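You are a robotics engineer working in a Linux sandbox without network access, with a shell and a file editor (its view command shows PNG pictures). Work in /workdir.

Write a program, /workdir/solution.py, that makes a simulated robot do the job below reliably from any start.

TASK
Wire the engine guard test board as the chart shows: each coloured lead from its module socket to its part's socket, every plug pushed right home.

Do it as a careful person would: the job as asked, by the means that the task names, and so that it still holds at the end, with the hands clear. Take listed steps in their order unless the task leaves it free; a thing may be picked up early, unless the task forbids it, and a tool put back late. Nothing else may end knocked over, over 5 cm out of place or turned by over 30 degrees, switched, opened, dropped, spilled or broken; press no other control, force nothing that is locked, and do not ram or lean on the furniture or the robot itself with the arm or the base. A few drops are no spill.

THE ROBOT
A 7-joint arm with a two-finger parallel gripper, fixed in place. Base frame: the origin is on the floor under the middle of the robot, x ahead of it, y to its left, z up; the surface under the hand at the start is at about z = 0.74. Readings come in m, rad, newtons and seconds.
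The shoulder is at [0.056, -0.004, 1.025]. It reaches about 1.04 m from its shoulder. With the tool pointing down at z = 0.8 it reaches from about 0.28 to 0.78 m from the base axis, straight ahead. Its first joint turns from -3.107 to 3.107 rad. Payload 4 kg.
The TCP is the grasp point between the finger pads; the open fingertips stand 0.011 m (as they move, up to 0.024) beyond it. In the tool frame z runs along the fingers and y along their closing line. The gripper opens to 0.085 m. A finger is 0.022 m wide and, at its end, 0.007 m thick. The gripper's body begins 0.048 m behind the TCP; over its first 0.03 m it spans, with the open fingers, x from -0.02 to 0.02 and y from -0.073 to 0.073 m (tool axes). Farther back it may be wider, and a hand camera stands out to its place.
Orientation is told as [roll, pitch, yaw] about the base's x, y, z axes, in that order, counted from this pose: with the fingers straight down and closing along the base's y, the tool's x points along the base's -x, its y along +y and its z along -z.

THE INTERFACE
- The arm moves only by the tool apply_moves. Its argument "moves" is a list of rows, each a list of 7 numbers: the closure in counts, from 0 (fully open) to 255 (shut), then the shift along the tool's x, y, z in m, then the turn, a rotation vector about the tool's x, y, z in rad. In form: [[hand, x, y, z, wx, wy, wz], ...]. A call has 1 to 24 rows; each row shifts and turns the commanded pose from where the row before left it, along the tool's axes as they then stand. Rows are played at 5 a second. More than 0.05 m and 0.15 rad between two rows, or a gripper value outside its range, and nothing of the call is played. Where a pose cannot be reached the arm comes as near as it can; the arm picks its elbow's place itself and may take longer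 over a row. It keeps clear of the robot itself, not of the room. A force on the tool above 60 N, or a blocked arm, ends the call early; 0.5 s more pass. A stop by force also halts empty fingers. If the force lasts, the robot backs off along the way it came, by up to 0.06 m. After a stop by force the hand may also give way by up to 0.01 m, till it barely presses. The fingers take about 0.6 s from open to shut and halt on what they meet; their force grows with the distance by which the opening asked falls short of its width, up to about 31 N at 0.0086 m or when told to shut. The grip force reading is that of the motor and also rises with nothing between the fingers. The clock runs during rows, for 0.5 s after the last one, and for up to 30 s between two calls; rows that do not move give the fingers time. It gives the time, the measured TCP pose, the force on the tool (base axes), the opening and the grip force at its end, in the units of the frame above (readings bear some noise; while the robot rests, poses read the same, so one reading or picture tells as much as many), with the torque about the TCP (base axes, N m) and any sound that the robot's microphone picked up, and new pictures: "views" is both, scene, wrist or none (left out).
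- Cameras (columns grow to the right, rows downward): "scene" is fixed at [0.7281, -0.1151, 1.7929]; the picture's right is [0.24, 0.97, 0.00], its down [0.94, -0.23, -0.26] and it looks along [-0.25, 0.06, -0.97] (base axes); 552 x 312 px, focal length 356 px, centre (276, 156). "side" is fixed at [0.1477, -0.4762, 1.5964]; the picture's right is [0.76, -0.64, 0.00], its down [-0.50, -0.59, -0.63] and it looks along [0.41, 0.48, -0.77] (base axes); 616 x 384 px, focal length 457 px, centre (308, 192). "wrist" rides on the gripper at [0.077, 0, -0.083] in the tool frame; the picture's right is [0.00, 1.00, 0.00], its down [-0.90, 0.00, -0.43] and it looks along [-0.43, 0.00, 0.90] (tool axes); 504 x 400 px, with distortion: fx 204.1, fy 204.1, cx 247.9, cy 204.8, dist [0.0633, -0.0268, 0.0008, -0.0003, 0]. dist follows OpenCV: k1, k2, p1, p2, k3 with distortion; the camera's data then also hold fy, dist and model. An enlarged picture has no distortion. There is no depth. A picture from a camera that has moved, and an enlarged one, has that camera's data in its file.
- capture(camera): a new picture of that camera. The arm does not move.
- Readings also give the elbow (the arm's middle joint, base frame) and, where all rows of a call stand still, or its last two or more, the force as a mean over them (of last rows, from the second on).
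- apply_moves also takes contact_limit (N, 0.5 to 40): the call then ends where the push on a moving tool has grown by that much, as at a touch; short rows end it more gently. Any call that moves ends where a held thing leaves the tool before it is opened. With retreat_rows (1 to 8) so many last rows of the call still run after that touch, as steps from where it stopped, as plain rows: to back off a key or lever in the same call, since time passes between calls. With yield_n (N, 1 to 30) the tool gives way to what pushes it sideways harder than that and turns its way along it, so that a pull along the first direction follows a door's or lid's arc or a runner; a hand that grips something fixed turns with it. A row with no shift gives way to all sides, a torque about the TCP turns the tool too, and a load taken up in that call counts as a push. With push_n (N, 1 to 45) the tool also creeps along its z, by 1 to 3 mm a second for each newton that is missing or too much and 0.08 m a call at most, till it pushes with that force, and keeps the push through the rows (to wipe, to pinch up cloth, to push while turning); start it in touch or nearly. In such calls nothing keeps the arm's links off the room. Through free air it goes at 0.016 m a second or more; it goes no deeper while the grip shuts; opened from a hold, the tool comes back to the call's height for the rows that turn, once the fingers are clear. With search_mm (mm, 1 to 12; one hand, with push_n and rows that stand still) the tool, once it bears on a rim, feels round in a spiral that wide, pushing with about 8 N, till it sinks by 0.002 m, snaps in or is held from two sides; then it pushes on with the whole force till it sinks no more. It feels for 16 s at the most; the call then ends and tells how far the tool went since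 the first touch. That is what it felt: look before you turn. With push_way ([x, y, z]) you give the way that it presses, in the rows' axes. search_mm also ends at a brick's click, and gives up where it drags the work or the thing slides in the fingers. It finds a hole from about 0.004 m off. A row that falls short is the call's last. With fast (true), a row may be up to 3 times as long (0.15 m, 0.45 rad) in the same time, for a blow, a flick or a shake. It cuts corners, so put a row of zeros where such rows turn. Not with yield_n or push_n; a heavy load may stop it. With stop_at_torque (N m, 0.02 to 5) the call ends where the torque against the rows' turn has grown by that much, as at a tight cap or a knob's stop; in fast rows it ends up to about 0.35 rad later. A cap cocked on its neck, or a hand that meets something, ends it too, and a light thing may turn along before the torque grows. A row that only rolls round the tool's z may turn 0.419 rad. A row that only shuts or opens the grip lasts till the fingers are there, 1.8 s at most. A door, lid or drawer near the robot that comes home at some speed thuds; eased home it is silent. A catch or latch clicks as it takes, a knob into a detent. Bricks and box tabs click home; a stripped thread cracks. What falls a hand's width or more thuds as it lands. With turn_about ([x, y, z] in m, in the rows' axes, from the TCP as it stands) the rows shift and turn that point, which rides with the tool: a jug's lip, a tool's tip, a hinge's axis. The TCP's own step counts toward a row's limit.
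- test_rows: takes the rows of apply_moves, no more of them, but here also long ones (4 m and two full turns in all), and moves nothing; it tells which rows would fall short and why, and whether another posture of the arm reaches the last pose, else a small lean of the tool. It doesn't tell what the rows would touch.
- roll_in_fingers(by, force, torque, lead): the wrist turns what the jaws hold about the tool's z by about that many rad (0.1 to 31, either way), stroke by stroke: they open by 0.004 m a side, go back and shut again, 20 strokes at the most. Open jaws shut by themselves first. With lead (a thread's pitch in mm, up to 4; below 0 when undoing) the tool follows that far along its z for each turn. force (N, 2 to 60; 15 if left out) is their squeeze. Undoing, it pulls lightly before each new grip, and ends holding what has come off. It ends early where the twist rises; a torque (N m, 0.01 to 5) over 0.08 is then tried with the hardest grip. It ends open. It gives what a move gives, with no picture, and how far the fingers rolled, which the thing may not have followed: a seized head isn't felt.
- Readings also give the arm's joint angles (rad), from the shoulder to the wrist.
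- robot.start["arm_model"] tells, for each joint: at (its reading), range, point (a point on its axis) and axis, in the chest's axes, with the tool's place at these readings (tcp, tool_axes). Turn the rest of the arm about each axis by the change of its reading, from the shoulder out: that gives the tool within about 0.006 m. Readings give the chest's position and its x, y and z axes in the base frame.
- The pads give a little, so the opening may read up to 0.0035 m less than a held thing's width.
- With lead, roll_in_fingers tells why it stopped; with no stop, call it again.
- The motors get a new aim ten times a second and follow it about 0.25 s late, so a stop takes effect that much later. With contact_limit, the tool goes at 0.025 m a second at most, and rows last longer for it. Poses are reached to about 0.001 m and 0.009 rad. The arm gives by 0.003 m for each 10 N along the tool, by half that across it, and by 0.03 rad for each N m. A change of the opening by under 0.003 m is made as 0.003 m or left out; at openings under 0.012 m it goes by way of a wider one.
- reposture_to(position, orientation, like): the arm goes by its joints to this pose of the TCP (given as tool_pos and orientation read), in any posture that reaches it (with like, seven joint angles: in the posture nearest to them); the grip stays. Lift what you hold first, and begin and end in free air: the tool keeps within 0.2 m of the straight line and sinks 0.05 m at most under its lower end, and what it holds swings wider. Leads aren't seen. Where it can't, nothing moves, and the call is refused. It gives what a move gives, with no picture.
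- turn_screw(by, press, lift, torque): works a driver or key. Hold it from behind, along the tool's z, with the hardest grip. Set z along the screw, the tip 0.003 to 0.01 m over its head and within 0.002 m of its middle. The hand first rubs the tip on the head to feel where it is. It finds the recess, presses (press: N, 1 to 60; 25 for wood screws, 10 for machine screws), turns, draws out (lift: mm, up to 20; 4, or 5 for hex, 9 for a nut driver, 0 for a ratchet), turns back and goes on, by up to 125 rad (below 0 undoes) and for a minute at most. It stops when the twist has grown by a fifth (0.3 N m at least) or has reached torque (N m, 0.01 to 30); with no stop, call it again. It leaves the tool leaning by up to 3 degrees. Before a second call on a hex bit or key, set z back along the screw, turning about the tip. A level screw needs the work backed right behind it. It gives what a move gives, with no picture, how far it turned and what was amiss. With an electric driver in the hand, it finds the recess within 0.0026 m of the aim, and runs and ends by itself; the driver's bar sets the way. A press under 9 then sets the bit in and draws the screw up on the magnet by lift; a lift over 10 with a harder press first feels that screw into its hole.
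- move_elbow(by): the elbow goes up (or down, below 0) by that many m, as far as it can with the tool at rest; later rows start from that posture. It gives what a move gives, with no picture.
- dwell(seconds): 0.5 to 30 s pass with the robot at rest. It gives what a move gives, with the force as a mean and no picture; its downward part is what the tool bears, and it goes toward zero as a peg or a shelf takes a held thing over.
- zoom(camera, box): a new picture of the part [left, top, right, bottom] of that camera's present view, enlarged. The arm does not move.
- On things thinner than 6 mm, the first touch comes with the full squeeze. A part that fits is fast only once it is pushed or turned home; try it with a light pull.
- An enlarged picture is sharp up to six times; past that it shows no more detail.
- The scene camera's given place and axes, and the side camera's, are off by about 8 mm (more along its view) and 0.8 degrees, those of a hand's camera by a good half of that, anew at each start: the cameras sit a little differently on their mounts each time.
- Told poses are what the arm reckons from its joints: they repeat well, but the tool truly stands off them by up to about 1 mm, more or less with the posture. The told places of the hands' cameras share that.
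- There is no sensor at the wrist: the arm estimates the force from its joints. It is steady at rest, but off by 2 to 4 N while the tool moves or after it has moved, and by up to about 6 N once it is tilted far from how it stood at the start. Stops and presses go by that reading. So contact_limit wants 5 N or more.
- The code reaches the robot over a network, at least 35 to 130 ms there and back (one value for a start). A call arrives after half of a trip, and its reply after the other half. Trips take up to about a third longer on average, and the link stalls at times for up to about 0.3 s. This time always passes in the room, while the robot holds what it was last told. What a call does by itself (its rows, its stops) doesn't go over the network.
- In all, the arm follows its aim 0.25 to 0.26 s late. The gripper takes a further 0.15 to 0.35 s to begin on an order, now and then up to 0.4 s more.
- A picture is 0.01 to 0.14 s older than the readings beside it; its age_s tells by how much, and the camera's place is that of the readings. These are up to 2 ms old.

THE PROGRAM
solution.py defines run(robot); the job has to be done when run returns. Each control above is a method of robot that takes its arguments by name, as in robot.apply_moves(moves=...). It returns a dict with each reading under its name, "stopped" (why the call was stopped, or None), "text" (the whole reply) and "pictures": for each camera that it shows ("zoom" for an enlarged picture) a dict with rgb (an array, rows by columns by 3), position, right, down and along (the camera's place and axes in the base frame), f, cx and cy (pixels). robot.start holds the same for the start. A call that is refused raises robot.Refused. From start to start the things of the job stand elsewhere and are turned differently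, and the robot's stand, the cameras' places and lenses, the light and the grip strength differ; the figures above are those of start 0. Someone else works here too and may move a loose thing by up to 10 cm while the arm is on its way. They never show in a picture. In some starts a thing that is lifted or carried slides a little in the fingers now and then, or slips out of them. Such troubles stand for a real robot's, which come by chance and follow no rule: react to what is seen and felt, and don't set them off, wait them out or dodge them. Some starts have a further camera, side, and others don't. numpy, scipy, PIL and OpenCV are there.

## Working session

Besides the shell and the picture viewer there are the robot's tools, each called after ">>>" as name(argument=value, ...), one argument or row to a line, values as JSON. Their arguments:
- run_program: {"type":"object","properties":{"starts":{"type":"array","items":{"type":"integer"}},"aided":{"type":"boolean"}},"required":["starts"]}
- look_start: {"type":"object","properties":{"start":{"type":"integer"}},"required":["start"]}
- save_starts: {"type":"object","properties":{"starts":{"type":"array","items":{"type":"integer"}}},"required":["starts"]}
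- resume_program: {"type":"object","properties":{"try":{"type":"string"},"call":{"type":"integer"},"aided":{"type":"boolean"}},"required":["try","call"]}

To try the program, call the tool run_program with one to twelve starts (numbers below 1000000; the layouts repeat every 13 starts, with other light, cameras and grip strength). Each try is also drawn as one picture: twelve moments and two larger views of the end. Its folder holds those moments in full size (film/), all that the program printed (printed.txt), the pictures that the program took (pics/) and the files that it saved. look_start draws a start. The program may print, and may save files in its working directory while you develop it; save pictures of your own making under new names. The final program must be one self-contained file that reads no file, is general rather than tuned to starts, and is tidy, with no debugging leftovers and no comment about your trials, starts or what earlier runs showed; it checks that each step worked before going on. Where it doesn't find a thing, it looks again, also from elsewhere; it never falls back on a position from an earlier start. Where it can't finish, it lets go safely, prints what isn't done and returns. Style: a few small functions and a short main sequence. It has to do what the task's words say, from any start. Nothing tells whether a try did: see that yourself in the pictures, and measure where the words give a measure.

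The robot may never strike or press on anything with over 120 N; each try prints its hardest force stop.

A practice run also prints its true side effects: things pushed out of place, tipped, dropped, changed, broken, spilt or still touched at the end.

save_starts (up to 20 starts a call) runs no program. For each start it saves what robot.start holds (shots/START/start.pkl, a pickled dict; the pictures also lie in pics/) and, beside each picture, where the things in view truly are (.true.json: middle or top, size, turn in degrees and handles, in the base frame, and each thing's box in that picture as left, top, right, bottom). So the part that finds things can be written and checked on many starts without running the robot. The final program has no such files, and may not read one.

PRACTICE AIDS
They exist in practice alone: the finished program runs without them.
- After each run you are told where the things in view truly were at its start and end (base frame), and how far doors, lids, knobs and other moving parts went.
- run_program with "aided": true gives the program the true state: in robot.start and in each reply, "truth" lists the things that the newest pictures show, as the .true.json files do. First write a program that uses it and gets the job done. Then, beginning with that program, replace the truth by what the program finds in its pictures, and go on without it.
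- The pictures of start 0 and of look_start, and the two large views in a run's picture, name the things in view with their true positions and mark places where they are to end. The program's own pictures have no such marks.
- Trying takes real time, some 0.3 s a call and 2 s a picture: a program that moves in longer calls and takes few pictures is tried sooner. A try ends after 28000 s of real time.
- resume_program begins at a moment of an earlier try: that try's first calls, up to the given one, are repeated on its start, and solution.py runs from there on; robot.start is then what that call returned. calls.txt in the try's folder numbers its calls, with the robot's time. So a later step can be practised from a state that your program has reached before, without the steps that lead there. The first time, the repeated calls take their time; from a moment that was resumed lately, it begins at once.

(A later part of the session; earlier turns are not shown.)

```bash
cd /workdir && cat src/g_act.py; cat dev/trace.py; cat mk.sh
```

```text
# ---------------------------------------------------------------- handling

def holds(arm, grasp):
    return grasp.thickness[0] < arm.width < grasp.thickness[1]


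def take(arm, grasp, goals):
    """Goes to a grasp, closes on it and lifts; tells whether the fingers hold a thing of the right thickness."""
    arm.go(*goals)
    arm.open_to(grasp.opening)
    arm.go(grasp.tool.moved(0.02 * UP), step=0.02, rest=2)
    free = arm.force
    arm.go(grasp.tool, step=0.005, rest=2, bearing=True)
    if (arm.force - free)[2] < 12:
        arm.open_to(0.0)
    if not holds(arm, grasp):
        arm.open_to(grasp.opening)
    arm.go(grasp.tool.moved(0.03 * UP), step=0.006, rest=0, bearing=True)
    arm.go(grasp.tool.moved(HOVER * UP), step=0.02)
    return holds(arm, grasp)


def carry(arm, plan):
    """Takes what is held through a plan's poses; gives up where the lead catches on something or slips away."""
    for pose in plan.onward:
        may_tauten = pose.at[2] > arm.aim.at[2] + 0.15 or len(plan.onward) == 2
        if not arm.go(pose, step=0.03, **({"contact_limit": 12} if may_tauten else {})) or not holds(arm, plan.grasp):
            return False
    return True


def let_go(arm, opening):
    arm.open_to(opening)
    arm.go(arm.aim.moved(0.07 * UP), step=0.02)


def set_down(arm, tool):
    arm.go(tool, step=0.015, rest=2, bearing=True)
    let_go(arm, 0.03)


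def lay_aside(arm, bench, held, tether):
    """Lays what is held on a free part of the table, or failing that sets it down where it is."""
    for tool in itertools.islice(layings(bench, held, arm.aim.at, tether), 15):
        over = tool.moved(HOVER * UP)
        if all(bench.bare.hand_room(pose, 0.03) > 0.02 for pose in path([arm.aim, over], 0.04)) and arm.can([over, tool]):
            arm.go(over, step=0.025)
            return set_down(arm, tool)
    set_down(arm, arm.aim.moved((0.025 - bench.ground().hand_room(arm.aim, 0.03)) * UP))


def held_now(arm, bench, colour, held):
    """The plug's frame in the tool's, as the wrist camera shows it."""
    return held


def start_pin(arm, seat, held):
    """Puts the held plug's pin into its socket as far as it goes lightly, feeling round for the hole if need be."""
    sideways = unit(np.cross(UP, seat.times(held.inverse()).axes[:, 1]))
    for x, y in FEELING:
        home = seat.moved(x * sideways + y * np.cross(UP, sideways)).times(held.inverse())
        arm.go(home.moved(0.025 * UP), step=0.015, rest=2)
        free = arm.force
        for out in (0.014, 0.011, 0.008, 0.005, 0.002):
            arm.go(home.moved(out * UP), step=0.004, rest=2, bearing=True)
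            if (arm.force - free)[2] > 11:
                break
        out = arm.pose.at[2] - home.at[2]
        if out < 0.0115:
            arm.go(home.moved(out * UP), step=0.004, bearing=True)
            return True
        arm.go(home.moved(0.025 * UP), step=0.01, rest=0, bearing=True)
    return False


def press_home(arm, bench, socket):
    """Presses on the plug in a socket with the shut fingers, keeping off sideways forces, which would jam it.
    Gives how far above its home height the plug's top then is."""
    top, tips = bench.holes[socket] + PLUG_LENGTH * UP, fingertip(0.0) * UP
    home = next(itertools.chain(leaning_poses(top, tips, lean_and_spin(arm.aim)[1]), leaning_poses(top, tips, 0.0)))
    arm.go(home.moved(0.07 * UP))
    arm.open_to(0.0)
    arm.go(home.moved(0.02 * UP), step=0.02, rest=2)
    free, shift = arm.force, -0.004 * UP
    for step in range(16):
        arm.go(home.moved(shift + 0.0007 * level(2.4 * step) * (step > 5)), step=0.004, rest=2, bearing=True)
        gap, push = arm.pose.at - home.at, arm.force - free
        if gap[2] < HOME_WITHIN or arm.reading["stopped"] or (gap[2] > 0.012 and push[2] > 25):
            break
        shift += (0.00015 * push - 0.6 * gap) * [1, 1, 0] - 0.0025 * UP * (push[2] < 47)
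    arm.go(home.moved(HOVER * UP), step=0.02)
    return gap[2]


def park(arm, bench):
    """Brings the open hand back over the table's near side, and the arm into its plain posture."""
    arm.open_to(WIDE_OPEN)
    goals = bench and route(arm, bench, PARKED)
    if not (goals and arm.go(*goals)):
        shift = PARKED.at - arm.aim.at
        arm.play([arm.aim.moved(shift * [t ** 2, t ** 2, 2 * t - t ** 2]) for t in np.linspace(0.05, 1, 20)])
    arm.repose(PARKED)


def plug_in(arm, bench, socket, plan):
    """Puts the held plug into its socket and presses it home; where it doesn't go in, it is laid aside."""
    colour = bench.wiring[socket]
    held = held_now(arm, bench, colour, plan.grasp.held)
    if not start_pin(arm, plan.seat, held):
        arm.go(arm.aim.moved(HOVER * UP), step=0.02)
        return lay_aside(arm, bench, held, plan.tether)
    let_go(arm, RELEASE_OPENING)
    if abs(press_home(arm, bench, socket)) < HOME_WITHIN:
        bench.plugged[socket] = plan.seat
    else:
        bench.unseated[colour] = [plan.seat.point(PLUG_MIDDLE)]


def work_on(arm, bench, socket, rng):
    """One step towards a plug that is home in this socket."""
    colour, anchored = bench.wiring[socket], bench.partner(socket) in bench.plugged
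    seen = find_plugs(arm, bench, colour, 1 if anchored else 2)
    park(arm, bench)
    plan, goals = first_passable(arm, bench, plug_plans(bench, socket, seen, rng))
    if not plan and anchored:
        bench.unseated[colour] = [bench.plugged.pop(bench.partner(socket)).point(PLUG_MIDDLE)]
    elif not plan:
        plan, goals = first_passable(arm, bench, cord_plans(arm, bench, socket, rng))
    if not plan or not take(arm, plan.grasp, goals):
        return
    bench.unseated.pop(colour, None)
    if not carry(arm, plan):
        if arm.width > CORD_GRIP[0]:
            lay_aside(arm, bench, plan.grasp.held, plan.tether)
    elif plan.seat:
        plug_in(arm, bench, socket, plan)
    else:
        set_down(arm, plan.end)
    bench.racked = {hole: c for hole, c in bench.racked.items() if c != colour}
    bench.last_seen[colour] = [plan.tether] + [arm.aim.at] * (socket not in bench.plugged)


def inspect(arm, bench):
    """Looks whether each wired plug still stands home; presses on those in doubt, and strikes off any that is gone."""
    views = close_views(arm, bench, bench.holes[:len(SOCKETS)].mean(0) + 0.015 * UP, 0.36, 0.3)
    shapes = {colour: [Silhouette(bench, view, colour) for view in views] for colour in COLOURS}
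    for socket, seat in list(bench.plugged.items()):
        plug = views and standing_plug(shapes[bench.wiring[socket]], seat.at)
        if not plug or plug.at[2] - seat.at[2] > 0.0025:
            if press_home(arm, bench, socket) < -HOME_WITHIN:
                del bench.plugged[socket]


def next_socket(bench, steps):
    """The socket to work on: the parts' row first, leads near the robot first, but none on top of another lead;
    sockets that have taken many steps wait."""
    def rank(socket):
        colour = bench.wiring[socket]
        nearness = min([bench.board.local(place)[0] for place in bench.last_seen[colour]], default=1.0)
        loose = [place for i in PART_SOCKETS if i not in bench.plugged and i != socket for place in bench.last_seen[bench.wiring[i]]]
        covers = socket in PART_SOCKETS and any(np.linalg.norm(lane(bench, socket) - place, axis=1).min() < 0.08 for place in loose)
        return steps[socket] // 4 + 1.5 * (socket in MODULE_SOCKETS), nearness + 0.1 * covers

    return min((i for i in range(len(SOCKETS)) if i not in bench.plugged
                and (i in PART_SOCKETS or bench.partner(i) in bench.plugged)), key=rank)


def wire_all(arm, bench):
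    rng, steps = np.random.default_rng(0), np.zeros(len(SOCKETS), int)
    for tile in TILES:
        view = survey(arm, bench, tile)
        for colour in COLOURS if view else ():
            bench.last_seen[colour] += [p for p in blobs(bench, view, colour)[:2] if bench.fixtures[0].distance(p) > 0.013]
    while len(bench.plugged) < len(SOCKETS) and steps.sum() < MOST_STEPS:
        socket = next_socket(bench, steps)
        steps[socket] += 1
        work_on(arm, bench, socket, rng)
        if len(bench.plugged) == len(SOCKETS):
            inspect(arm, bench)
        park(arm, bench)


def find_bench(arm):
    """The bench with its board measured and its chart read, or None."""
    board = spot_board(arm)
    board, views = fit_board(arm, board) if board else (None, None)
    bench = board and Bench(board, views)
    if bench:
        bench.wiring = read_chart(arm, bench)
    return bench if bench and bench.wiring else None


def run(robot):
    arm = Arm(robot)
    park(arm, None)
    bench = find_bench(arm) or find_bench(arm)
    if bench is None:
        print("Not done: the board or its chart could not be made out, so nothing is wired.")
        return park(arm, None)
    wire_all(arm, bench)
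    for socket, colour in enumerate(bench.wiring):
        if socket not in bench.plugged:
            print(f"Not done: the {colour} lead isn't home in its {'part' if socket in PART_SOCKETS else 'module'} socket.")


# ---- tracing
import pickle,time,traceback
LOG=open('log.txt','w'); SHEET=[]; DATA=[]; G={}
def say(*a): print(f"[{G['arm'].reading['clock']:.0f}]" if 'arm' in G else '',*a,file=LOG,flush=True)
def plain(o):
    if isinstance(o,View): return pack(o)
    if isinstance(o,Frame): return tuple(o)
    if isinstance(o,dict): return {k:plain(v) for k,v in o.items()}
    if isinstance(o,(list,tuple)): return [plain(v) for v in o]
    return o
def pack(v):
    d=plain(vars(v)); d['rgb']=cv2.imencode('.jpg',v.rgb[...,::-1],[cv2.IMWRITE_JPEG_QUALITY,97,cv2.IMWRITE_JPEG_SAMPLING_FACTOR,cv2.IMWRITE_JPEG_SAMPLING_FACTOR_444])[1]; return d
def loc(p): return ','.join(str(int(round(x*1000))) for x in G['bench'].board.local(p))
def add(im,tag):
    im=cv2.resize(im,(375,300),interpolation=cv2.INTER_AREA); cv2.putText(im,f"{G['arm'].reading['clock']:.0f} {tag}",(3,14),0,.5,(0,255,255),1); SHEET.append(im)
    cv2.imwrite(f'm{len(SHEET):03d}.jpg',im[...,::-1])
def outside(tag,point=None,span=.95):
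    arm=G['arm']; c=arm.robot.start['pictures']['scene']; point=G['bench'].board.point([-.1,0,0]) if point is None else point
    x,y,z=camera_frame(c).local(point); u,v=c['cx']+c['f']*x/z,c['cy']+c['f']*y/z; h=c['f']*span/z/2
    H,W=c['rgb'].shape[:2]
    add(arm.robot.zoom(camera='scene',box=[int(max(0,u-h)),int(max(0,v-h*.8)),int(min(W,u+h)),int(min(H,v+h*.8))])['pictures']['zoom']['rgb'],tag)
class Spy:
    def __init__(s,r): s.r,s.start,s.Refused,s.n=r,r.start,r.Refused,0
    def __getattr__(s,k):
        def call(**kw):
            s.n+=1
            try: out=getattr(s.r,k)(**kw)
            except s.r.Refused as e: say('  REFUSED',k,e); raise
            if out.get('truth'): G['truth']=out['truth']
            if k=='apply_moves':
                notes=[l for l in out['text'].split('\n') if 'heard' in l or 'reach' in l or 'short' in l]
                if out['stopped'] or notes: say('   !',out['stopped'] or '',[n[:150] for n in notes],'F',out['force'],'w',out['gripper_width'])
                G.setdefault('trail',[]).append((round(out['tool_pos'][2]*1000,1),round(out.get('mean force',out['force'])[2]),round(float(np.hypot(*out['force'][:2])))))
            return out
        return call
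def wrap(name,after=None,before=None):
    f=globals()[name]
    def g(*a,**k):
        if before: before(*a)
        G['trail']=[]
        r=f(*a,**k)
        if after: after(r,*a)
        return r
    globals()[name]=g
def ang(x): return int(round(np.degrees(x)))
def desc(p): return f"{loc(p.at)} tilt{ang(np.arccos(-p.axes[2,2]))} pin{ang(heading(p.axes[:,2]))} slv{ang(heading(p.axes[:,0]))}/{ang(np.arcsin(p.axes[2,0]))}"
def a_bench(b,arm):
    if b: G['bench']=b; say('bench',np.round(b.board.at,4),np.round(arm.mount_error,4),b.wiring); DATA.append(('bench',plain([b.board,b.chart,b.grey,b.wiring,arm.mount_error])))
wrap('find_bench',a_bench)
wrap('work_on',lambda r,arm,b,s,rng:(say('  ->','HOME' if s in b.plugged else 'not yet'),outside(f'after {s} {b.wiring[s]}')),lambda arm,b,s,rng:say(f'== socket {s} {b.wiring[s]} call {arm.robot.n}'))
_cv=close_views
def close_views(*a):
    G['views']=_cv(*a); return G['views']
def a_ex(s,arm,b,c,place,known):
    say('  examine',c,loc(place),len(G['views']),s and (desc(s.plug)+' standing'*bool(s.standing))); DATA.append(('examine',arm.reading['clock'],c,place,plain(G['views']),plain(known),s and plain(s.plug)))
wrap('examine',a_ex)
def a_cg(r,b,clouds,c,rng):
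    say('  cord grasps',len(r),{k:len(v) for k,v in clouds.items() if len(v)}); DATA.append(('cord',G['arm'].reading['clock'],c,plain(G['views']),clouds))
    if r:
        v=G['views'][0]; im=v.rgb.copy()
        for q in v.project(clouds[c]): cv2.circle(im,(int(q[0]),int(q[1])),0,(255,0,255),-1)
        for q in v.project(r[0].tool.point([[0,y,.024] for y in(-.012,.012)])): cv2.circle(im,(int(q[0]),int(q[1])),4,(0,255,0),-1)
        add(im,'cord')
wrap('cord_grasps',a_cg)
def a_fp(r,arm,b,plans):
    p=r[0]; G['plan']=p
    if not p: return say('  no plan')
    g=p.grasp; l,sp=lean_and_spin(g.tool)
    say(f"  plan {'insert' if p.seat else 'lay'} {'cord'*(g.thickness==CORD_GRIP)} cost{p.cost:.0f} at {loc(g.tool.at)} lean{ang(np.linalg.norm(l))} spin{ang(sp)} slant{ang(np.arctan2(g.held.axes[0,2],g.held.axes[2,2]))} open{g.opening}",p.seat and f'sleeve{ang(heading(p.seat.axes[:,0]))}' or '')
wrap('first_passable',a_fp)
def a_take(r,arm,g,goals):
    say('  take',r,arm.width,'' if r else G['trail'][-6:])
    if not r: add(arm.zoom(g.tool.at,.15).rgb,'missed')
wrap('take',a_take)
wrap('carry',lambda r,arm,p:say('  carry',r,arm.width,loc(arm.pose.at)))
_hn=held_now
def held_now(arm,bench,colour,held):
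    v=arm.zoom(arm.pose.times(held).point([0,0,-.005]),.075); new=_hn(arm,bench,colour,held)
    if arm.robot.start.get('truth'): arm.robot.capture(camera='wrist')
    T=[t for t in G.get('truth',[]) if colour in t['name'] and 'plug' in t['name'] and np.linalg.norm(t['centre']-arm.pose.at)<.06]
    im=v.rgb.copy()
    for h,col in((held,(255,0,255)),(new,(0,255,0)))[:2 if new else 1]:
        P=arm.pose.times(h)
        for q in v.project(np.r_[outline(P.at[None],P.axes[None],v.camera.at)[0][0],P.point([PIN_TIP])]): cv2.circle(im,(int(q[0]),int(q[1])),2,col,-1)
    add(im,'held'); DATA.append(('held',arm.reading['clock'],colour,plain(held),plain(v),T))
    say('  held',new and np.round(held.change_to(new)*([1000]*3+[57.3]*3),1).tolist(),[(np.round((t['centre']-arm.pose.times(new or held).point([.005,0,-.005]))@arm.pose.axes*1000,1).tolist(),t['tilt']) for t in T])
    return new
def a_sp(r,arm,seat,held):
    z=seat.times(held.inverse()).at[2]*1000
    say('  start_pin',r,' '.join(f'{a-z:.0f}/{f}' for a,f,_ in G['trail'] if a-z<26))
    if not r or len(G['trail'])>9: add(arm.zoom(seat.at,.08).rgb,f'pin {r}')
wrap('start_pin',a_sp)
def a_ph(r,arm,b,s):
    z=(b.holes[s][2]+PLUG_LENGTH+fingertip(0))*1000
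    r=abs(r)<HOME_WITHIN
    say('  press',s,r,' '.join(f'{a-z:.1f}/{f}/{l}' for a,f,l in G['trail'] if a-z<22))
    if not r: add(arm.zoom(b.holes[s],.1).rgb,'press failed')
wrap('press_home',a_ph)
wrap('set_down',lambda r,arm,t:say('  laid at',loc(t.at),'pin',ang(heading(t.axes@G['plan'].grasp.held.axes[:,2])),'slv',ang(heading(t.axes@G['plan'].grasp.held.axes[:,0]))))
def a_in(r,arm,b): DATA.append(('inspect',arm.reading['clock'],plain(G['views']))); say('inspected',len(G['views']),len(b.plugged)); [add(v.rgb,'inspect') for v in G['views']]
wrap('inspect',a_in,lambda *a:say('== inspect'))
def b_ns(b,steps):
    if not steps.sum(): say('seen',{c:[loc(p) for p in ps] for c,ps in b.last_seen.items()},b.racked)
wrap('next_socket',None,b_ns)
_run=run; _init=Arm.__init__
def init(self,robot): _init(self,robot); G['arm']=self
Arm.__init__=init
def run(robot):
    try: _run(Spy(robot))
    except Exception: say(traceback.format_exc()); print(traceback.format_exc()[-600:])
    finally:
        say('end'); pickle.dump(DATA,open('data.pkl','wb'))
        if 'bench' in G: print('plugged',len(G['bench'].plugged),'clock',G['arm'].reading['clock'])
#!/bin/bash
cd /workdir; cat src/*.py dev/trace.py "$@" > solution.py; python -m pyflakes solution.py 2>/dev/null | head; python -c "import ast;ast.parse(open('solution.py').read())"
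```

```bash
cd /workdir && cat src/c_view.py src/d_board.py
```

```text
# ---------------------------------------------------------------- pictures

def camera_frame(picture):
    axes = np.column_stack([picture["right"], picture["down"], picture["along"]])
    return Frame(np.array(picture["position"]), Rotation.from_matrix(axes).as_matrix())


class View:
    """An enlarged wrist picture with the pose and opening of the hand that took it."""

    def __init__(self, picture, mount_error, tool, width):
        self.rgb, self.f = picture["rgb"], picture["f"]
        self.middle = np.array([picture["cx"], picture["cy"]]) - 0.5
        self.told, self.tool, self.width = camera_frame(picture), tool, width
        self.camera = self.told.nudged(mount_error)

    def project(self, points, camera=None):
        local = (camera or self.camera).local(points)
        return self.middle + self.f * local[..., :2] / np.maximum(local[..., 2:], 1e-3)

    def ray(self, pixels):
        slopes = (np.asarray(pixels) - self.middle) / self.f
        return unit(np.concatenate([slopes, np.ones_like(slopes[..., :1])], -1) @ self.camera.axes.T)

    def at_height(self, pixels, z):
        ray = self.ray(pixels)
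        return self.camera.at + ray * (z - self.camera.at[2]) / ray[..., 2:]

    def sample(self, image, points, outside=0.0):
        """The image's values at an array (rows, ..., 3) of points in the room."""
        pixels = self.project(points).astype(np.float32).reshape(len(points), -1, 2)
        values = cv2.remap(image, pixels, None, cv2.INTER_LINEAR, borderValue=(outside,) * 3)
        return values.reshape(points.shape[:-1] + image.shape[2:])

    def ranges(self, boxes, margin=0.0):
        """For each pixel, how far off the nearest of the boxes is."""
        rows, columns = self.rgb.shape[:2]
        rays = self.ray(np.stack(np.meshgrid(np.arange(0.5, columns, 2), np.arange(0.5, rows, 2)), -1))
        nearest = np.min([np.full(rays.shape[:2], 9.0)] + [b.hit(self.camera.at, rays, margin) for b in boxes], 0)
        return cv2.resize(nearest.astype(np.float32), (columns, rows), interpolation=cv2.INTER_NEAREST)

    def balanced(self, grey):
        return cv2.GaussianBlur(self.rgb.astype(np.float32) / grey.astype(np.float32), (0, 0), 1)


def ramp(x, edge, width):
    return np.clip((x - edge) / width + 0.5, 0, 1)


def likeness(image, colour):
    """How much each pixel (0 to 1) looks like this lead colour; the board's grey is 1 in the image."""
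    hue, saturation, value = np.moveaxis(cv2.cvtColor(image, cv2.COLOR_RGB2HSV), -1, 0)
    if colour == "black":
        return ramp(-value, -0.56, 0.14) * ramp(-saturation * value / (value + 0.08), -0.18, 0.1)
    if colour == "white":
        return ramp(value, 0.58, 0.15) * ramp(-saturation, -0.21, 0.1)
    low, high, vivid = HUES[colour]
    hue = (hue + 60) % 360 - 60
    return ramp(hue, low, 4) * ramp(-hue, -high, 8) * ramp(saturation, vivid, 0.12) * ramp(value, 0.15, 0.1)


def thickness(mask):
    """For each pixel of a mask, the distance to its edge."""
    solid = cv2.morphologyEx((mask > 0.5).astype(np.uint8), cv2.MORPH_CLOSE, np.ones((3, 3), np.uint8))
    return cv2.distanceTransform(solid, cv2.DIST_L2, 5)


def plane_grid(middle, half, pitch):
    x, y = np.meshgrid(*[np.arange(-h, h, pitch) for h in half], indexing="ij")
    return middle + np.stack([x, y, 0 * x], -1)


# ---------------------------------------------------------------- the board

def find_rings(view, middle, half, pitch):
    """Centres of the socket rings, dark or glaring, on the level plane through `middle`."""
    grid = plane_grid(middle, half, pitch)
    grey = view.sample(view.rgb.mean(2, dtype=np.float32), grid, np.nan)
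    n = int(0.0105 / pitch)
    radius = np.hypot(*np.mgrid[-n:n + 1, -n:n + 1]) * pitch
    inked = np.maximum(0.0022 - radius, 0.0005 - abs(radius - RING_RADIUS))
    pattern = cv2.GaussianBlur(np.clip(inked / pitch + 0.5, 0, 1).astype(np.float32), (0, 0), 1)
    unseen = cv2.dilate(np.isnan(grey).astype(np.uint8), np.ones_like(pattern, np.uint8))[n:-n, n:-n]
    match = abs(cv2.matchTemplate(np.nan_to_num(grey), pattern, cv2.TM_CCOEFF_NORMED)) * (1 - unseen)
    peaks = (match == cv2.dilate(match, np.ones_like(pattern, np.uint8))) & (match > 0.55)
    rings = []
    for i, j in np.argwhere(peaks[1:-1, 1:-1]) + 1:
        fine = [(c - a) / (2 * (2 * b - a - c) + 1e-9) for a, b, c in (match[i - 1:i + 2, j], match[i, j - 1:j + 2])]
        rings.append(grid[i + n, j + n] + pitch * np.array([*fine, 0.0]))
    return np.array(rings).reshape(-1, 3)


def match_sockets(rings):
    """The board frame that puts the most sockets on these rings, or None."""
    best, most = None, 7
    for (a, b), (p, q) in itertools.product(itertools.combinations(rings, 2), itertools.permutations(SOCKETS, 2)):
        length = np.linalg.norm(q - p)
        if length > 0.12 and abs(np.linalg.norm(b - a) / length - 1) < 0.04:
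            axes = turn(UP * (heading(b - a) - heading(q - p)))
            board = Frame((a + b - axes @ (p + q)) / 2, axes)
            gaps = np.linalg.norm(board.point(SOCKETS)[:, None] - rings, axis=2).min(1)
            score = np.sum(np.clip(1.2 - gaps / 0.012, 0, 1))
            if score > most:
                best, most = board, score
    return best


def spot_board(arm):
    """The board's rough frame, from a search over the table."""
    for height, x, y in itertools.product((0.36, 0.28), (0.62, 0.72, 0.52), (-0.05, 0.1, -0.2)):
        middle = np.array([x, y, TABLE_Z + BOARD_HEIGHT])
        arm.go(next(arm.viewing_poses(middle, middle + [-0.03, 0.0, height], 1.3 * height), arm.aim), rest=2)
        board = match_sockets(find_rings(arm.zoom(middle, 1.3 * height), middle, (0.22, 0.28), 0.0007))
        if board:
            return board
    return None


def fit_board(arm, board):
    """Fits the board's frame and the wrist camera's mounting to the sockets, seen from all sides."""
    seen, views = [], []
    middle = board.point(SOCKETS.mean(0))
    for lean, spin, aside in (((0, 0), 0, 0.13), ((0, 0), 0, -0.13), ((0, -0.2), 1.5, -0.06), ((0.45, -0.2), 1.5, 0),
                              ((0, -0.6), 2.3, 0), ((0, -0.45), 0, 0), ((0, -0.2), -1.5, 0.06), ((-0.45, -0.2), -1.5, 0)):
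        axes, aim = tool_axes(lean, spin), middle + aside * board.axes[:, 1]
        arm.go(Frame(aim - axes @ (arm.mount.at + [-0.05, 0.0, 0.24]), axes), rest=3)
        view = arm.zoom((aim + middle) / 2, 0.3)
        views.append(view)
        for ring in find_rings(view, middle, (0.17, 0.17), 0.0004):
            gaps = np.linalg.norm(board.point(SOCKETS) - ring, axis=1)
            if gaps.min() < 0.021:
                seen.append((view, SOCKETS[gaps.argmin()], view.project(ring)))

    def placed(x):
        return board.nudged(np.r_[x[:3], 0.0, 0.0, x[3]])

    def misfit(x):
        return np.concatenate([v.project(placed(x).point(s), v.told.nudged(x[4:])) - pixel for v, s, pixel in seen])

    if len(seen) < 30:
        return None, views
    fit = least_squares(misfit, np.zeros(10), loss="soft_l1", x_scale=0.01)
    fit = least_squares(misfit, fit.x, loss="cauchy", x_scale=0.01)
    arm.mount_error = fit.x[4:]
    for view in views:
        view.camera = view.told.nudged(arm.mount_error)
    return (placed(fit.x) if np.median(abs(fit.fun)) < 1.5 else None), views


class Ground(namedtuple("Ground", "board heights")):
    """A height map of what stands on the table, in the board's frame, in cells of a millimetre."""

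    def cells(self, points):
        local = self.board.local(points)
        index = np.clip((local[..., :2] + MAP_HALF) * 1000, 0, len(self.heights) - 1).astype(int)
        return index[..., 0], index[..., 1], local[..., 2]

    def room(self, points):
        """How high each point is above it."""
        i, j, z = self.cells(points)
        return z - self.heights[i, j]

    def hand_room(self, tool, width):
        return min(self.room(tool.point(points)).min() for points in hand_points(width))

    def with_balls(self, centres, radius):
        offsets = plane_grid(np.zeros(3), (radius, radius), 0.0007).reshape(-1, 3)
        offsets = offsets[np.linalg.norm(offsets, axis=1) < radius]
        offsets[:, 2] = np.sqrt(radius ** 2 - np.sum(offsets ** 2, 1))
        i, j, z = self.cells(np.reshape(centres, (-1, 1, 3)) + offsets)
        heights = self.heights.copy()
        np.maximum.at(heights, (i, j), z.astype(np.float32))
        return Ground(self.board, heights)

    def widened(self, margin):
        return Ground(self.board, cv2.dilate(self.heights, np.ones((2 * int(margin * 1000) + 1,) * 2, np.uint8)))


class Bench:
    """What is known of the table: the board, the chart and where the plugs were last seen."""

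    def __init__(self, board, views):
        self.board, self.table_z = board, board.at[2] - BOARD_HEIGHT
        patch = plane_grid(board.point([-0.02, 0.0, 0.0]), (0.05, 0.1), 0.004)
        self.grey = np.nanmedian([v.sample(v.rgb.astype(np.float32), patch, np.nan) for v in views], (0, 1, 2))
        self.holes = board.point(np.r_[SOCKETS, RACK_HOLES])
        self.last_seen = {colour: [] for colour in COLOURS}
        self.wiring = None
        self.tiles, self.racked, self.plugged, self.unseated = {}, {}, {}, {}
        self.set_chart(board.times(CHART_PLACE))

    def set_chart(self, chart):
        self.chart = chart
        self.fixtures = [Box(self.board, *fixture) for fixture in FIXTURES + [TABLE]] + [Box(chart, *CHART_SHEET)]
        heights = np.full((int(2000 * MAP_HALF),) * 2, -BOARD_HEIGHT, np.float32)
        for low, high, _ in FIXTURES + SURROUNDINGS:
            (i, j), (k, m) = ((np.array([low[:2], high[:2]]) + MAP_HALF) * 1000).round().astype(int)
            heights[i:k, j:m] = np.maximum(heights[i:k, j:m], high[2])
        sheet = chart.point(plane_grid(np.mean(CHART_SHEET[:2], 0), np.ptp(CHART_SHEET[:2], axis=0)[:2] / 2, 0.003))
        self.bare = Ground(self.board, heights).with_balls(sheet, 0.004)
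        self.airspace = self.bare.widened(0.015)

    def partner(self, socket):
        """The socket at the other end of this one's lead."""
        return next(i for i, colour in enumerate(self.wiring) if i != socket and colour == self.wiring[socket])

    def distance(self, points):
        """How far points are from the nearest fixed thing."""
        return np.min([box.distance(points) for box in self.fixtures], 0)

    def ground(self, but=None):
        """The height map with the standing plugs, but for one at this place."""
        holes = [plug.at for plug in self.plugged.values()] + [self.board.point(RACK_HOLES[i]) for i in self.racked]
        tops = [hole + 0.022 * UP for hole in holes if but is None or np.linalg.norm((hole - but)[:2]) > 0.008]
        return self.bare.with_balls(tops, 0.01)

    def clear(self, pose):
        """Whether the open hand is well away from everything here."""
        x, _, z = self.board.local(pose.point(hand_points(WIDE_OPEN)[1])).T
        return self.airspace.hand_room(pose, WIDE_OPEN) > 0.02 and not np.any((x > SHELF[0]) & (z > SHELF[1]))


def route(arm, bench, goal):
    """Poses that lead to the goal clear of the furniture and within the arm's reach, or None."""
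    for up, back in ((0.0, 0.0), (0.05, 0.0), (0.06, 0.08), (0.1, 0.18)):
        shift = up * UP - back * bench.board.axes[:, 0]
        goals = [arm.aim.moved(shift), goal.moved(shift), goal] if up else [goal]
        if all(map(bench.clear, path([arm.aim, *goals], 0.03))) and arm.can(goals):
            return goals
    return None


def look(arm, bench, point, eye, span):
    """An enlarged picture of `point` taken from `eye`, or None if the camera can't get there."""
    for pose in itertools.islice(filter(bench.clear, arm.viewing_poses(point, eye, span)), 0, 20, 3):
        goals = route(arm, bench, pose)
        if goals and arm.go(*goals, rest=2):
            return arm.zoom(point, span)
    return None


def match_chart(bench, view):
    """The chart's frame and the colour of each of its dots, or None where the view leaves doubt."""
    image, painted = view.balanced(bench.grey), [c for c in COLOURS if c != "white"]
    blots = [thickness(likeness(image, colour)) for colour in painted]
    any_blot, rng = cv2.GaussianBlur(np.max(blots, 0), (0, 0), 2), np.random.default_rng(0)
    chart = bench.board.times(CHART_PLACE)
    for scale in (1.0, 0.2, 0.05):
        x, y, yaw = scale * rng.uniform(-1, 1, (3, 20000, 1)) * np.reshape([0.06, 0.1, 0.3], (3, 1, 1))
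        at, axes = chart.at + np.hstack([x, y, 0 * x]), turn(yaw * UP) @ chart.axes
        dots = at[:, None] + CHART_DOTS @ axes.transpose(0, 2, 1)
        best = np.sum(view.sample(any_blot, dots) * np.linalg.norm(dots - view.camera.at, axis=-1), 1).argmax()
        chart = Frame(at[best], axes[best])
    radii = np.array([view.sample(blot, dots[best][None])[0] for blot in blots]).T
    radii *= np.linalg.norm(dots[best] - view.camera.at, axis=1, keepdims=True) / view.f
    wiring = [painted[r.argmax()] if r.max() > 0.004 else "white" for r in radii]
    return (chart, wiring) if sorted(wiring[:6]) == sorted(wiring[6:]) == sorted(COLOURS) else None


def read_chart(arm, bench):
    """The lead colour that the chart shows for each socket, or None."""
    for eye in ((-0.07, 0.0, 0.3), (-0.08, 0.1, 0.26), (-0.08, -0.1, 0.26), (-0.14, 0.0, 0.24)):
        view = look(arm, bench, bench.chart.at, bench.board.point(eye), 0.58)
        found = view and match_chart(bench, view)
        if found:
            bench.set_chart(found[0])
            return found[1]
    return None
```

```bash
cd /workdir && cat src/e_plug.py; cat summ.py; python summ.py 016
```

```text
# ---------------------------------------------------------------- finding plugs

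Sighting = namedtuple("Sighting", "plug standing views")


def plug_box(plug):
    return Box(plug, (-0.008, -0.008, -PLUG_LENGTH - 0.001), (0.008, 0.008, 0.001))


def upright(hole, sleeve=0.0):
    """The frame of a plug that is home in a hole."""
    return Frame(hole, turn(UP * sleeve) @ turn([np.pi, 0.0, 0.0]))


def top_seen(view, mask, hole):
    """How much of the mask lies where the top face of a plug in this hole would be."""
    return view.sample(mask, plane_grid(hole + PLUG_LENGTH * UP, (0.0045, 0.0045), 0.001)).mean()


def outline(at, axes, eye):
    """Points on the outlines of plugs (at: n x 3, axes: n x 3 x 3) as seen from `eye`, and outward normals.
    The last eight are on the sleeve."""
    fillet, taper = 0.0011, 0.013
    arc, heights = np.linspace(0.2, np.pi - 0.2, 11)[:, None], np.linspace(-0.002, -0.026, 10)[:, None]
    at, sleeve, axis = at[:, None], axes[:, None, :, 0], axes[:, None, :, 2]
    points, normals = [], []
    for way, z in ((1, -fillet), (-1, fillet - PLUG_LENGTH)):
        sight = unit(at + z * axis - eye)
        facing = np.sum(axis * sight, -1, keepdims=True)
        side = unit(np.cross(axis, sight))
        normal = unit(side * abs(facing) * np.cos(arc) + way * np.cross(sight, side) * np.sin(arc))
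        rim = side * np.cos(arc) - way * np.sign(facing) * np.cross(side, axis) * np.sin(arc)
        points.append(at + z * axis + (PLUG_RADIUS + taper * z - fillet) * rim + fillet * normal)
        normals.append(normal)
    for line, size, middles in ((axis, PLUG_RADIUS + taper * heights, at + heights * axis),
                                (sleeve, SLEEVE_RADIUS, at + SLEEVE_Z * axis + np.linspace(0.01, 0.016, 4)[:, None] * sleeve)):
        side = unit(np.cross(line, middles - eye))
        points += [middles + size * side, middles - size * side]
        normals += [side, -side]
    return np.concatenate(points, 1), np.concatenate(normals, 1)


class Silhouette:
    """What one view shows of the plugs of one colour, but for the `known` ones."""

    def __init__(self, bench, view, colour, known=()):
        self.view, self.image = view, view.balanced(bench.grey)
        self.free = view.ranges(bench.fixtures + hand_boxes(view.tool, view.width + 0.003)[:7])
        self.mask = likeness(self.image, colour) * (view.ranges(map(plug_box, known)) > self.free - 0.001)
        self.soft = cv2.GaussianBlur(self.mask, (0, 0), view.f / 250)

    def visible(self, points):
        return self.view.sample(self.free, points) > np.linalg.norm(points - self.view.camera.at, axis=-1) - 0.004

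    def contrast(self, at, axes, gap):
        """For each plug pose and outline point, how much more of the colour lies inside than outside."""
        points, normals = outline(at, axes, self.view.camera.at)
        inside, outside = (self.view.sample(self.soft, points + g * normals) for g in (-gap, gap))
        return np.where(self.visible(points), inside * (1.25 - outside), 0.4)

    def edges(self, plug, search):
        """The outline's points and normals, how far out the picture has each edge, and how clear it is."""
        points, normals = (a[0] for a in outline(plug.at[None], plug.axes[None], self.view.camera.at))
        steps = np.arange(-search - 0.0008, search + 0.00085, 0.0001)
        lines = points[:, None] + steps[:, None] * normals[:, None]
        colours, mask = np.sqrt(self.view.sample(self.image, lines) + 0.02), self.view.sample(self.mask, lines)
        change = colours[:, 10:-6] - colours[:, 6:-10]
        slope = np.linalg.norm(change - 0.7 * change.mean(-1, keepdims=True), axis=-1)
        clear = slope * (0.03 + mask[:, :-16]) * (1.3 - mask[:, 16:]) * (1 - 0.4 * (steps[8:-8] / search) ** 2)
        near = slope ** 4 * (abs(np.arange(slope.shape[1]) - clear.argmax(1)[:, None]) <= 3) + 1e-15
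        weights = np.clip(clear.max(1) / 0.02 - 0.15, 0, 1) * self.visible(points + 0.001 * normals)
        return points, normals, near @ steps[8:-8] / near.sum(1), weights


def blobs(bench, view, colour, known=()):
    """Rough places of the things in a view that have this colour and a plug's thickness, the thickest first."""
    floor = view.ranges(bench.fixtures)
    alike = [b for b in bench.fixtures if colour in b.alike] + hand_boxes(view.tool, view.width)[:7]
    mask = likeness(view.balanced(bench.grey), colour) * (view.ranges(alike + [*map(plug_box, known)], 0.003) > floor)
    radius = thickness(mask) * (np.minimum(floor, 1) - 0.015) / view.f
    _, patch = cv2.connectedComponents((radius > 0.003).astype(np.uint8))
    radius[np.isin(patch, patch[radius > 0.0115])] = 0
    radius = cv2.GaussianBlur(radius, (0, 0), 0.002 * view.f / np.median(floor))
    places = []
    while radius.max() > 0.0036:
        row, column = np.unravel_index(radius.argmax(), radius.shape)
        places.append(view.camera.at + view.ray([column, row]) * (floor[row, column] - 0.011))
        cv2.circle(radius, (int(column), int(row)), int(0.022 * view.f / floor[row, column]), 0, -1)
    return places


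def best_poses(shapes, at, axes, gap, count, part=slice(0, -8)):
    score = sum(s.contrast(at, axes, gap)[:, part].mean(1) for s in shapes)
    return [Frame(at[i], axes[i]) for i in np.argsort(-score)[:count]]


def scatter(plug, shift, swing, count, rng):
    """Poses round a plug's, turned about its middle; the first is its own."""
    noise = rng.normal(size=(count, 6)) * (np.arange(count) > 0)[:, None]
    axes = plug.axes @ turn(swing * noise[:, 3:] * [1, 1, 0])
    return plug.point(PLUG_MIDDLE) + shift * noise[:, :3] - axes @ PLUG_MIDDLE, axes


def with_sleeve(shapes, plug, flips=(0, np.pi)):
    """The same body, with its pin and sleeve on the sides where the pictures show the sleeve."""
    axes = np.array([plug.axes @ turn([flip, 0, 0]) @ turn(UP * angle)
                     for flip in flips for angle in np.arange(0, 2 * np.pi, 0.13)])
    return best_poses(shapes, plug.point(PLUG_MIDDLE) - axes @ PLUG_MIDDLE, axes, 0.0013, 1, slice(-8, None))[0]


def snap(shapes, plug, stiffness=np.zeros((6, 6))):
    """Moves a plug's outline onto the pictures' edges, against a stiffness that holds it where it is.
    Gives the pose and the share of the edges in sight that agree."""
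    start, damping = plug, np.diag([0.1] * 3 + [2e-5] * 3 + [3])
    stiffness = np.pad(stiffness, (0, 1))
    for search in (0.002, 0.002, 0.0014, 0.001, 0.001, 0.0007):
        points, normals, gaps, clear = map(np.concatenate, zip(*(s.edges(plug, search) for s in shapes)))
        normals = normals @ plug.axes
        slopes = np.c_[normals, np.cross(plug.local(points), normals), np.ones(len(gaps))]
        change, pull = np.zeros(7), stiffness @ np.r_[plug.change_to(start), 0.0]
        for _ in range(5):
            weighted = slopes.T * clear / (1 + (4 * (gaps - slopes @ change) / search) ** 2)
            change = np.linalg.solve(weighted @ slopes + damping + stiffness, weighted @ gaps + pull)
        plug = plug.nudged(change[:6])
    return plug, np.sum((abs(gaps - slopes @ change) < 0.0004) * clear) / max(len(gaps), 25 * len(shapes))


def standing_plug(shapes, hole):
    """The plug that the views show standing in this hole, or None."""
    outs = np.arange(-0.002, 0.017, 0.0005)
    scores = np.array([[top_seen(s.view, s.mask, hole + out * UP) for s in shapes] for out in outs])
    if scores.mean(1).max() < 0.55 or scores.min(1).max() < 0.25:
        return None
    at, axes = hole + outs[:, None] * UP, np.tile(upright(hole).axes, (len(outs), 1, 1))
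    plug = with_sleeve(shapes, best_poses(shapes, at, axes, 0.0012, 1, slice(11, 22))[0], [0])
    return snap(shapes, plug, np.diag([20, 20, 0, 0.02, 0.02, 0]))[0]


def lying_plug(bench, shapes, near):
    """The plug that the views show near this place, or None."""
    rng = np.random.default_rng(0)
    grid = near + np.mgrid[-10:11, -10:11, -10:21].transpose(1, 2, 3, 0) * 0.002
    depth = [np.where(s.visible(grid), s.view.sample(thickness(s.mask), grid) / s.view.f
                      * np.linalg.norm(grid - s.view.camera.at, axis=-1), 0.003) for s in shapes]
    core = np.mean(np.minimum(depth, PLUG_RADIUS), 0) - 0.04 * np.linalg.norm((grid - near)[..., :2], axis=-1)
    core[bench.distance(grid) < 0.004] = -1
    middles = grid.reshape(-1, 3)[rng.choice(np.argsort(-core.ravel())[:80], 3000)]
    axes = Rotation.random(3000, random_state=0).as_matrix()
    guesses = best_poses(shapes, middles - axes @ PLUG_MIDDLE, axes, 0.002, 5)
    for shift, swing in ((0.003, 0.2), (0.002, 0.12), (0.001, 0.08), (0.0006, 0.04)):
        guesses = [best_poses(shapes, *scatter(g, shift, swing, 100, rng), 0.0015, 1)[0] for g in guesses]
    plug, agreeing = max((snap(shapes, with_sleeve(shapes, g)) for g in guesses), key=lambda fit: fit[1])
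    return plug if agreeing > 0.33 else None


def close_views(arm, bench, point, span=0.11, height=0.2):
    """Enlarged pictures of a place from four sides, each as slanting as the things round it allow."""
    views = []
    for side in (0, 1, 2, 3):
        for slant in (0.65, 0.4, 0.15):
            way = bench.board.axes @ (UP + np.tan(slant) * level(side * np.pi / 2))
            eye = point + way * max(bench.table_z + height - point[2], 0.16)
            hidden = bench.distance(point + np.arange(0.008, 0.2, 0.002)[:, None] * way).min() < 0.002
            view = None if hidden and slant > 0.2 else look(arm, bench, point, eye, span)
            if view:
                views.append(view)
                break
    return views


def examine(arm, bench, colour, place, known):
    """A close look at a place where a plug seems to be; gives the sighting or None."""
    views = close_views(arm, bench, place)
    if len(views) < 2:
        return None
    shapes = [Silhouette(bench, view, colour, known) for view in views]
    hole = min(bench.holes, key=lambda hole: np.linalg.norm(hole - place))
    plug = np.linalg.norm((hole - place)[:2]) < 0.025 and standing_plug(shapes, hole) or lying_plug(bench, shapes, place)
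    if plug is None or any(plug_box(other).distance(plug.point(PLUG_MIDDLE)) < 0.003 for other in known):
        return None
    return Sighting(plug, bench.distance(plug.point(PIN_TIP)) < -0.004 and plug.axes[2, 2] < -0.9, views)


def survey(arm, bench, tile):
    """Looks over one part of the table and notes which plugs stand in the holes that it shows well."""
    x, y = tile
    middle = bench.board.point([x, y, -BOARD_HEIGHT])
    view = look(arm, bench, middle, bench.board.point([x - 0.03, 0.78 * y, 0.31]), 0.44)
    if view:
        image = view.balanced(bench.grey)
        masks = {colour: likeness(image, colour) for colour in COLOURS}
        bench.tiles[tile] = view, masks
        for index, hole in enumerate(bench.board.point(RACK_HOLES)):
            if np.linalg.norm(hole - middle) < 0.2:
                bench.racked[index] = max(COLOURS, key=lambda colour: top_seen(view, masks[colour], hole))
                if top_seen(view, masks[bench.racked[index]], hole) < 0.6:
                    del bench.racked[index]
    return view


def likely_places(bench, view, colour, known):
    """Where plugs of this colour seem to be: first those in the racks, then the loose ones in this view."""
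    racked = [upright(bench.board.point(RACK_HOLES[i])) for i, c in bench.racked.items() if c == colour]
    return [plug.point(PLUG_MIDDLE) for plug in racked] + blobs(bench, view, colour, known + racked)


def find_plugs(arm, bench, colour, count):
    """Sightings of up to `count` plugs of this colour that aren't wired yet."""
    found, examined, wired = [], [], list(bench.plugged.values())

    def remoteness(tile):
        return min([np.linalg.norm(bench.board.local(p)[:2] - tile) for p in bench.last_seen[colour]], default=0)

    def places():
        yield from bench.unseated.get(colour, [])
        for tile in sorted(TILES, key=remoteness):
            view = survey(arm, bench, tile)
            yield from likely_places(bench, view, colour, wired + [s.plug for s in found])[:4] if view else []

    for place in places():
        taken = [plug_box(s.plug).distance(place) < 0.008 for s in found]
        if not any(taken + [np.linalg.norm(place - other) < 0.012 for other in examined]):
            examined.append(place)
            found += filter(None, [examine(arm, bench, colour, place, wired + [s.plug for s in found])])
        if len(found) == count:
            break
    bench.last_seen[colour] = [s.plug.at for s in found] or examined
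    return found


import sys,re,glob
for r in sys.argv[1:]:
  for d in sorted(glob.glob(f'/workdir/runs/{r}*')):
    L=open(d+'/log.txt').read().split('\n'); out=[]; cur=None
    for l in L:
        m=re.search(r'== socket (\d+) (\w+)',l)
        if m: cur=[f"{m[1]}{m[2][:3]}:"]; out.append(cur); continue
        if '== inspect' in l: cur=['INSPECT']; out.append(cur); continue
        if cur is None: continue
        if 'examine' in l and l.endswith('None'): cur.append('x')
        if 'plan lay' in l: cur.append('C' if 'cord' in l else 'L')
        if 'plan insert' in l: cur.append('I')
        if 'no plan' in l: cur.append('0')
        if 'take False' in l: cur.append('[take]')
        if 'carry False' in l: cur.append('[carry]')
        if 'start_pin' in l: cur.append('[pin]' if 'False' in l else ('' if l.count('/')<9 else f"p{len(re.findall(r' 2[45]/',l))//2+1}"))
        if 'press' in l: cur.append('[press]' if 'False' in l else '+')
        if 'pop' in l: cur.append('[POP]')
        if 'thud' in l: cur.append('[THUD]')
        if 'out of reach' in l: cur.append('[reach]')
        if 'REFUSED' in l: cur.append('[ref]')
        if 'left the' in l or 'leaves' in l: cur.append('[slip]')
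        if 'Traceback' in l: cur.append('[CRASH]')
    print(d.split('/')[-1],len(out),' '.join(''.join(c) for c in out))
016_start13 30 8gre:I+ 7whi:I[pin] 7whi:L 7whi:I+ 6yel:L 6yel:I+ 10red:I+ 11bla:I+ 9blu:L 9blu:I+ 2whi:L 0yel:L 1gre:L 3red:L 5bla:L 4blu:L 4blu:L 1gre:I+ 5bla:xxL[slip][take] 5bla:xIp3+ 4blu:L 4blu:L 0yel:0 6yel:I[POP]+ 0yel:L 0yel:0 6yel:I[POP]+ 3red:L 3red:I+ 2whi:I+
016_start15 30 8gre:I+ 6yel:L 6yel:I+ 7whi:I+ 11bla:Ip3+ 10red:L 10red:I+ 9blu:I+ 0yel:L 2whi:L 3red:I+ 4blu:Ip6+ 1gre:L 5bla:L 5bla:L 5bla:L 5bla:L 1gre:I+ 0yel:I+ 2whi:L 2whi:xI+ 5bla:I[take] 5bla:Ip2[press] 5bla:xL[take] 5bla:I[take] 5bla:L 5bla:L 5bla:L[carry] 5bla:I+ INSPECT++++++++
016_start17 21 7whi:0C 7whi:I[slip][take] 7whi:I[pin] 7whi:L 8gre:xL 8gre:I+ 6yel:xL 6yel:I+ 10red:L 10red:I+ 11bla:Ip2+ 9blu:I+ 7whi:I+ 4blu:I+ 0yel:I+ 2whi:I+ 3red:I+ 5bla:I+ 1gre:L 1gre:I+ INSPECT+++++++
016_start18 25 8gre:I+ 7whi:I+ 6yel:L 6yel:L 6yel:I+ 11bla:L 11bla:I+ 10red:L 10red:Ip3+ 9blu:0C 9blu:I+ 0yel:I+ 1gre:L 1gre:L 1gre:L 1gre:L 2whi:I+ 3red:I+ 4blu:0 9blu:I[POP]+ 4blu:L 4blu:I+ 5bla:I+ 1gre:I+ INSPECT++++++++
016_start20 17 8gre:I+ 7whi:xxI+ 6yel:xIp5+ 11bla:L 11bla:I+ 10red:L 10red:I+ 9blu:0C 9blu:I+ 0yel:Ip3+ 1gre:I+ 3red:I+ 2whi:L 4blu:I+ 5bla:Ip6+ 2whi:I+ INSPECT++++++++
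016_start21 30 8gre:I+ 7whi:L 7whi:I+ 6yel:I+ 11bla:L 11bla:Ip2+ 10red:L 10red:I+ 9blu:L 9blu:L 9blu:I+ 1gre:L 3red:L 5bla:L 0yel:I+ 2whi:L[carry][reach][THUD] 4blu:I+ 3red:I+ 1gre:L 1gre:I[slip][take] 1gre:I[press] 5bla:I+ 2whi:xI[press] 2whi:I[take] 2whi:I[take] 1gre:I+ 2whi:I[take] 2whi:I[take] 2whi:I[take] 2whi:I[take]
```

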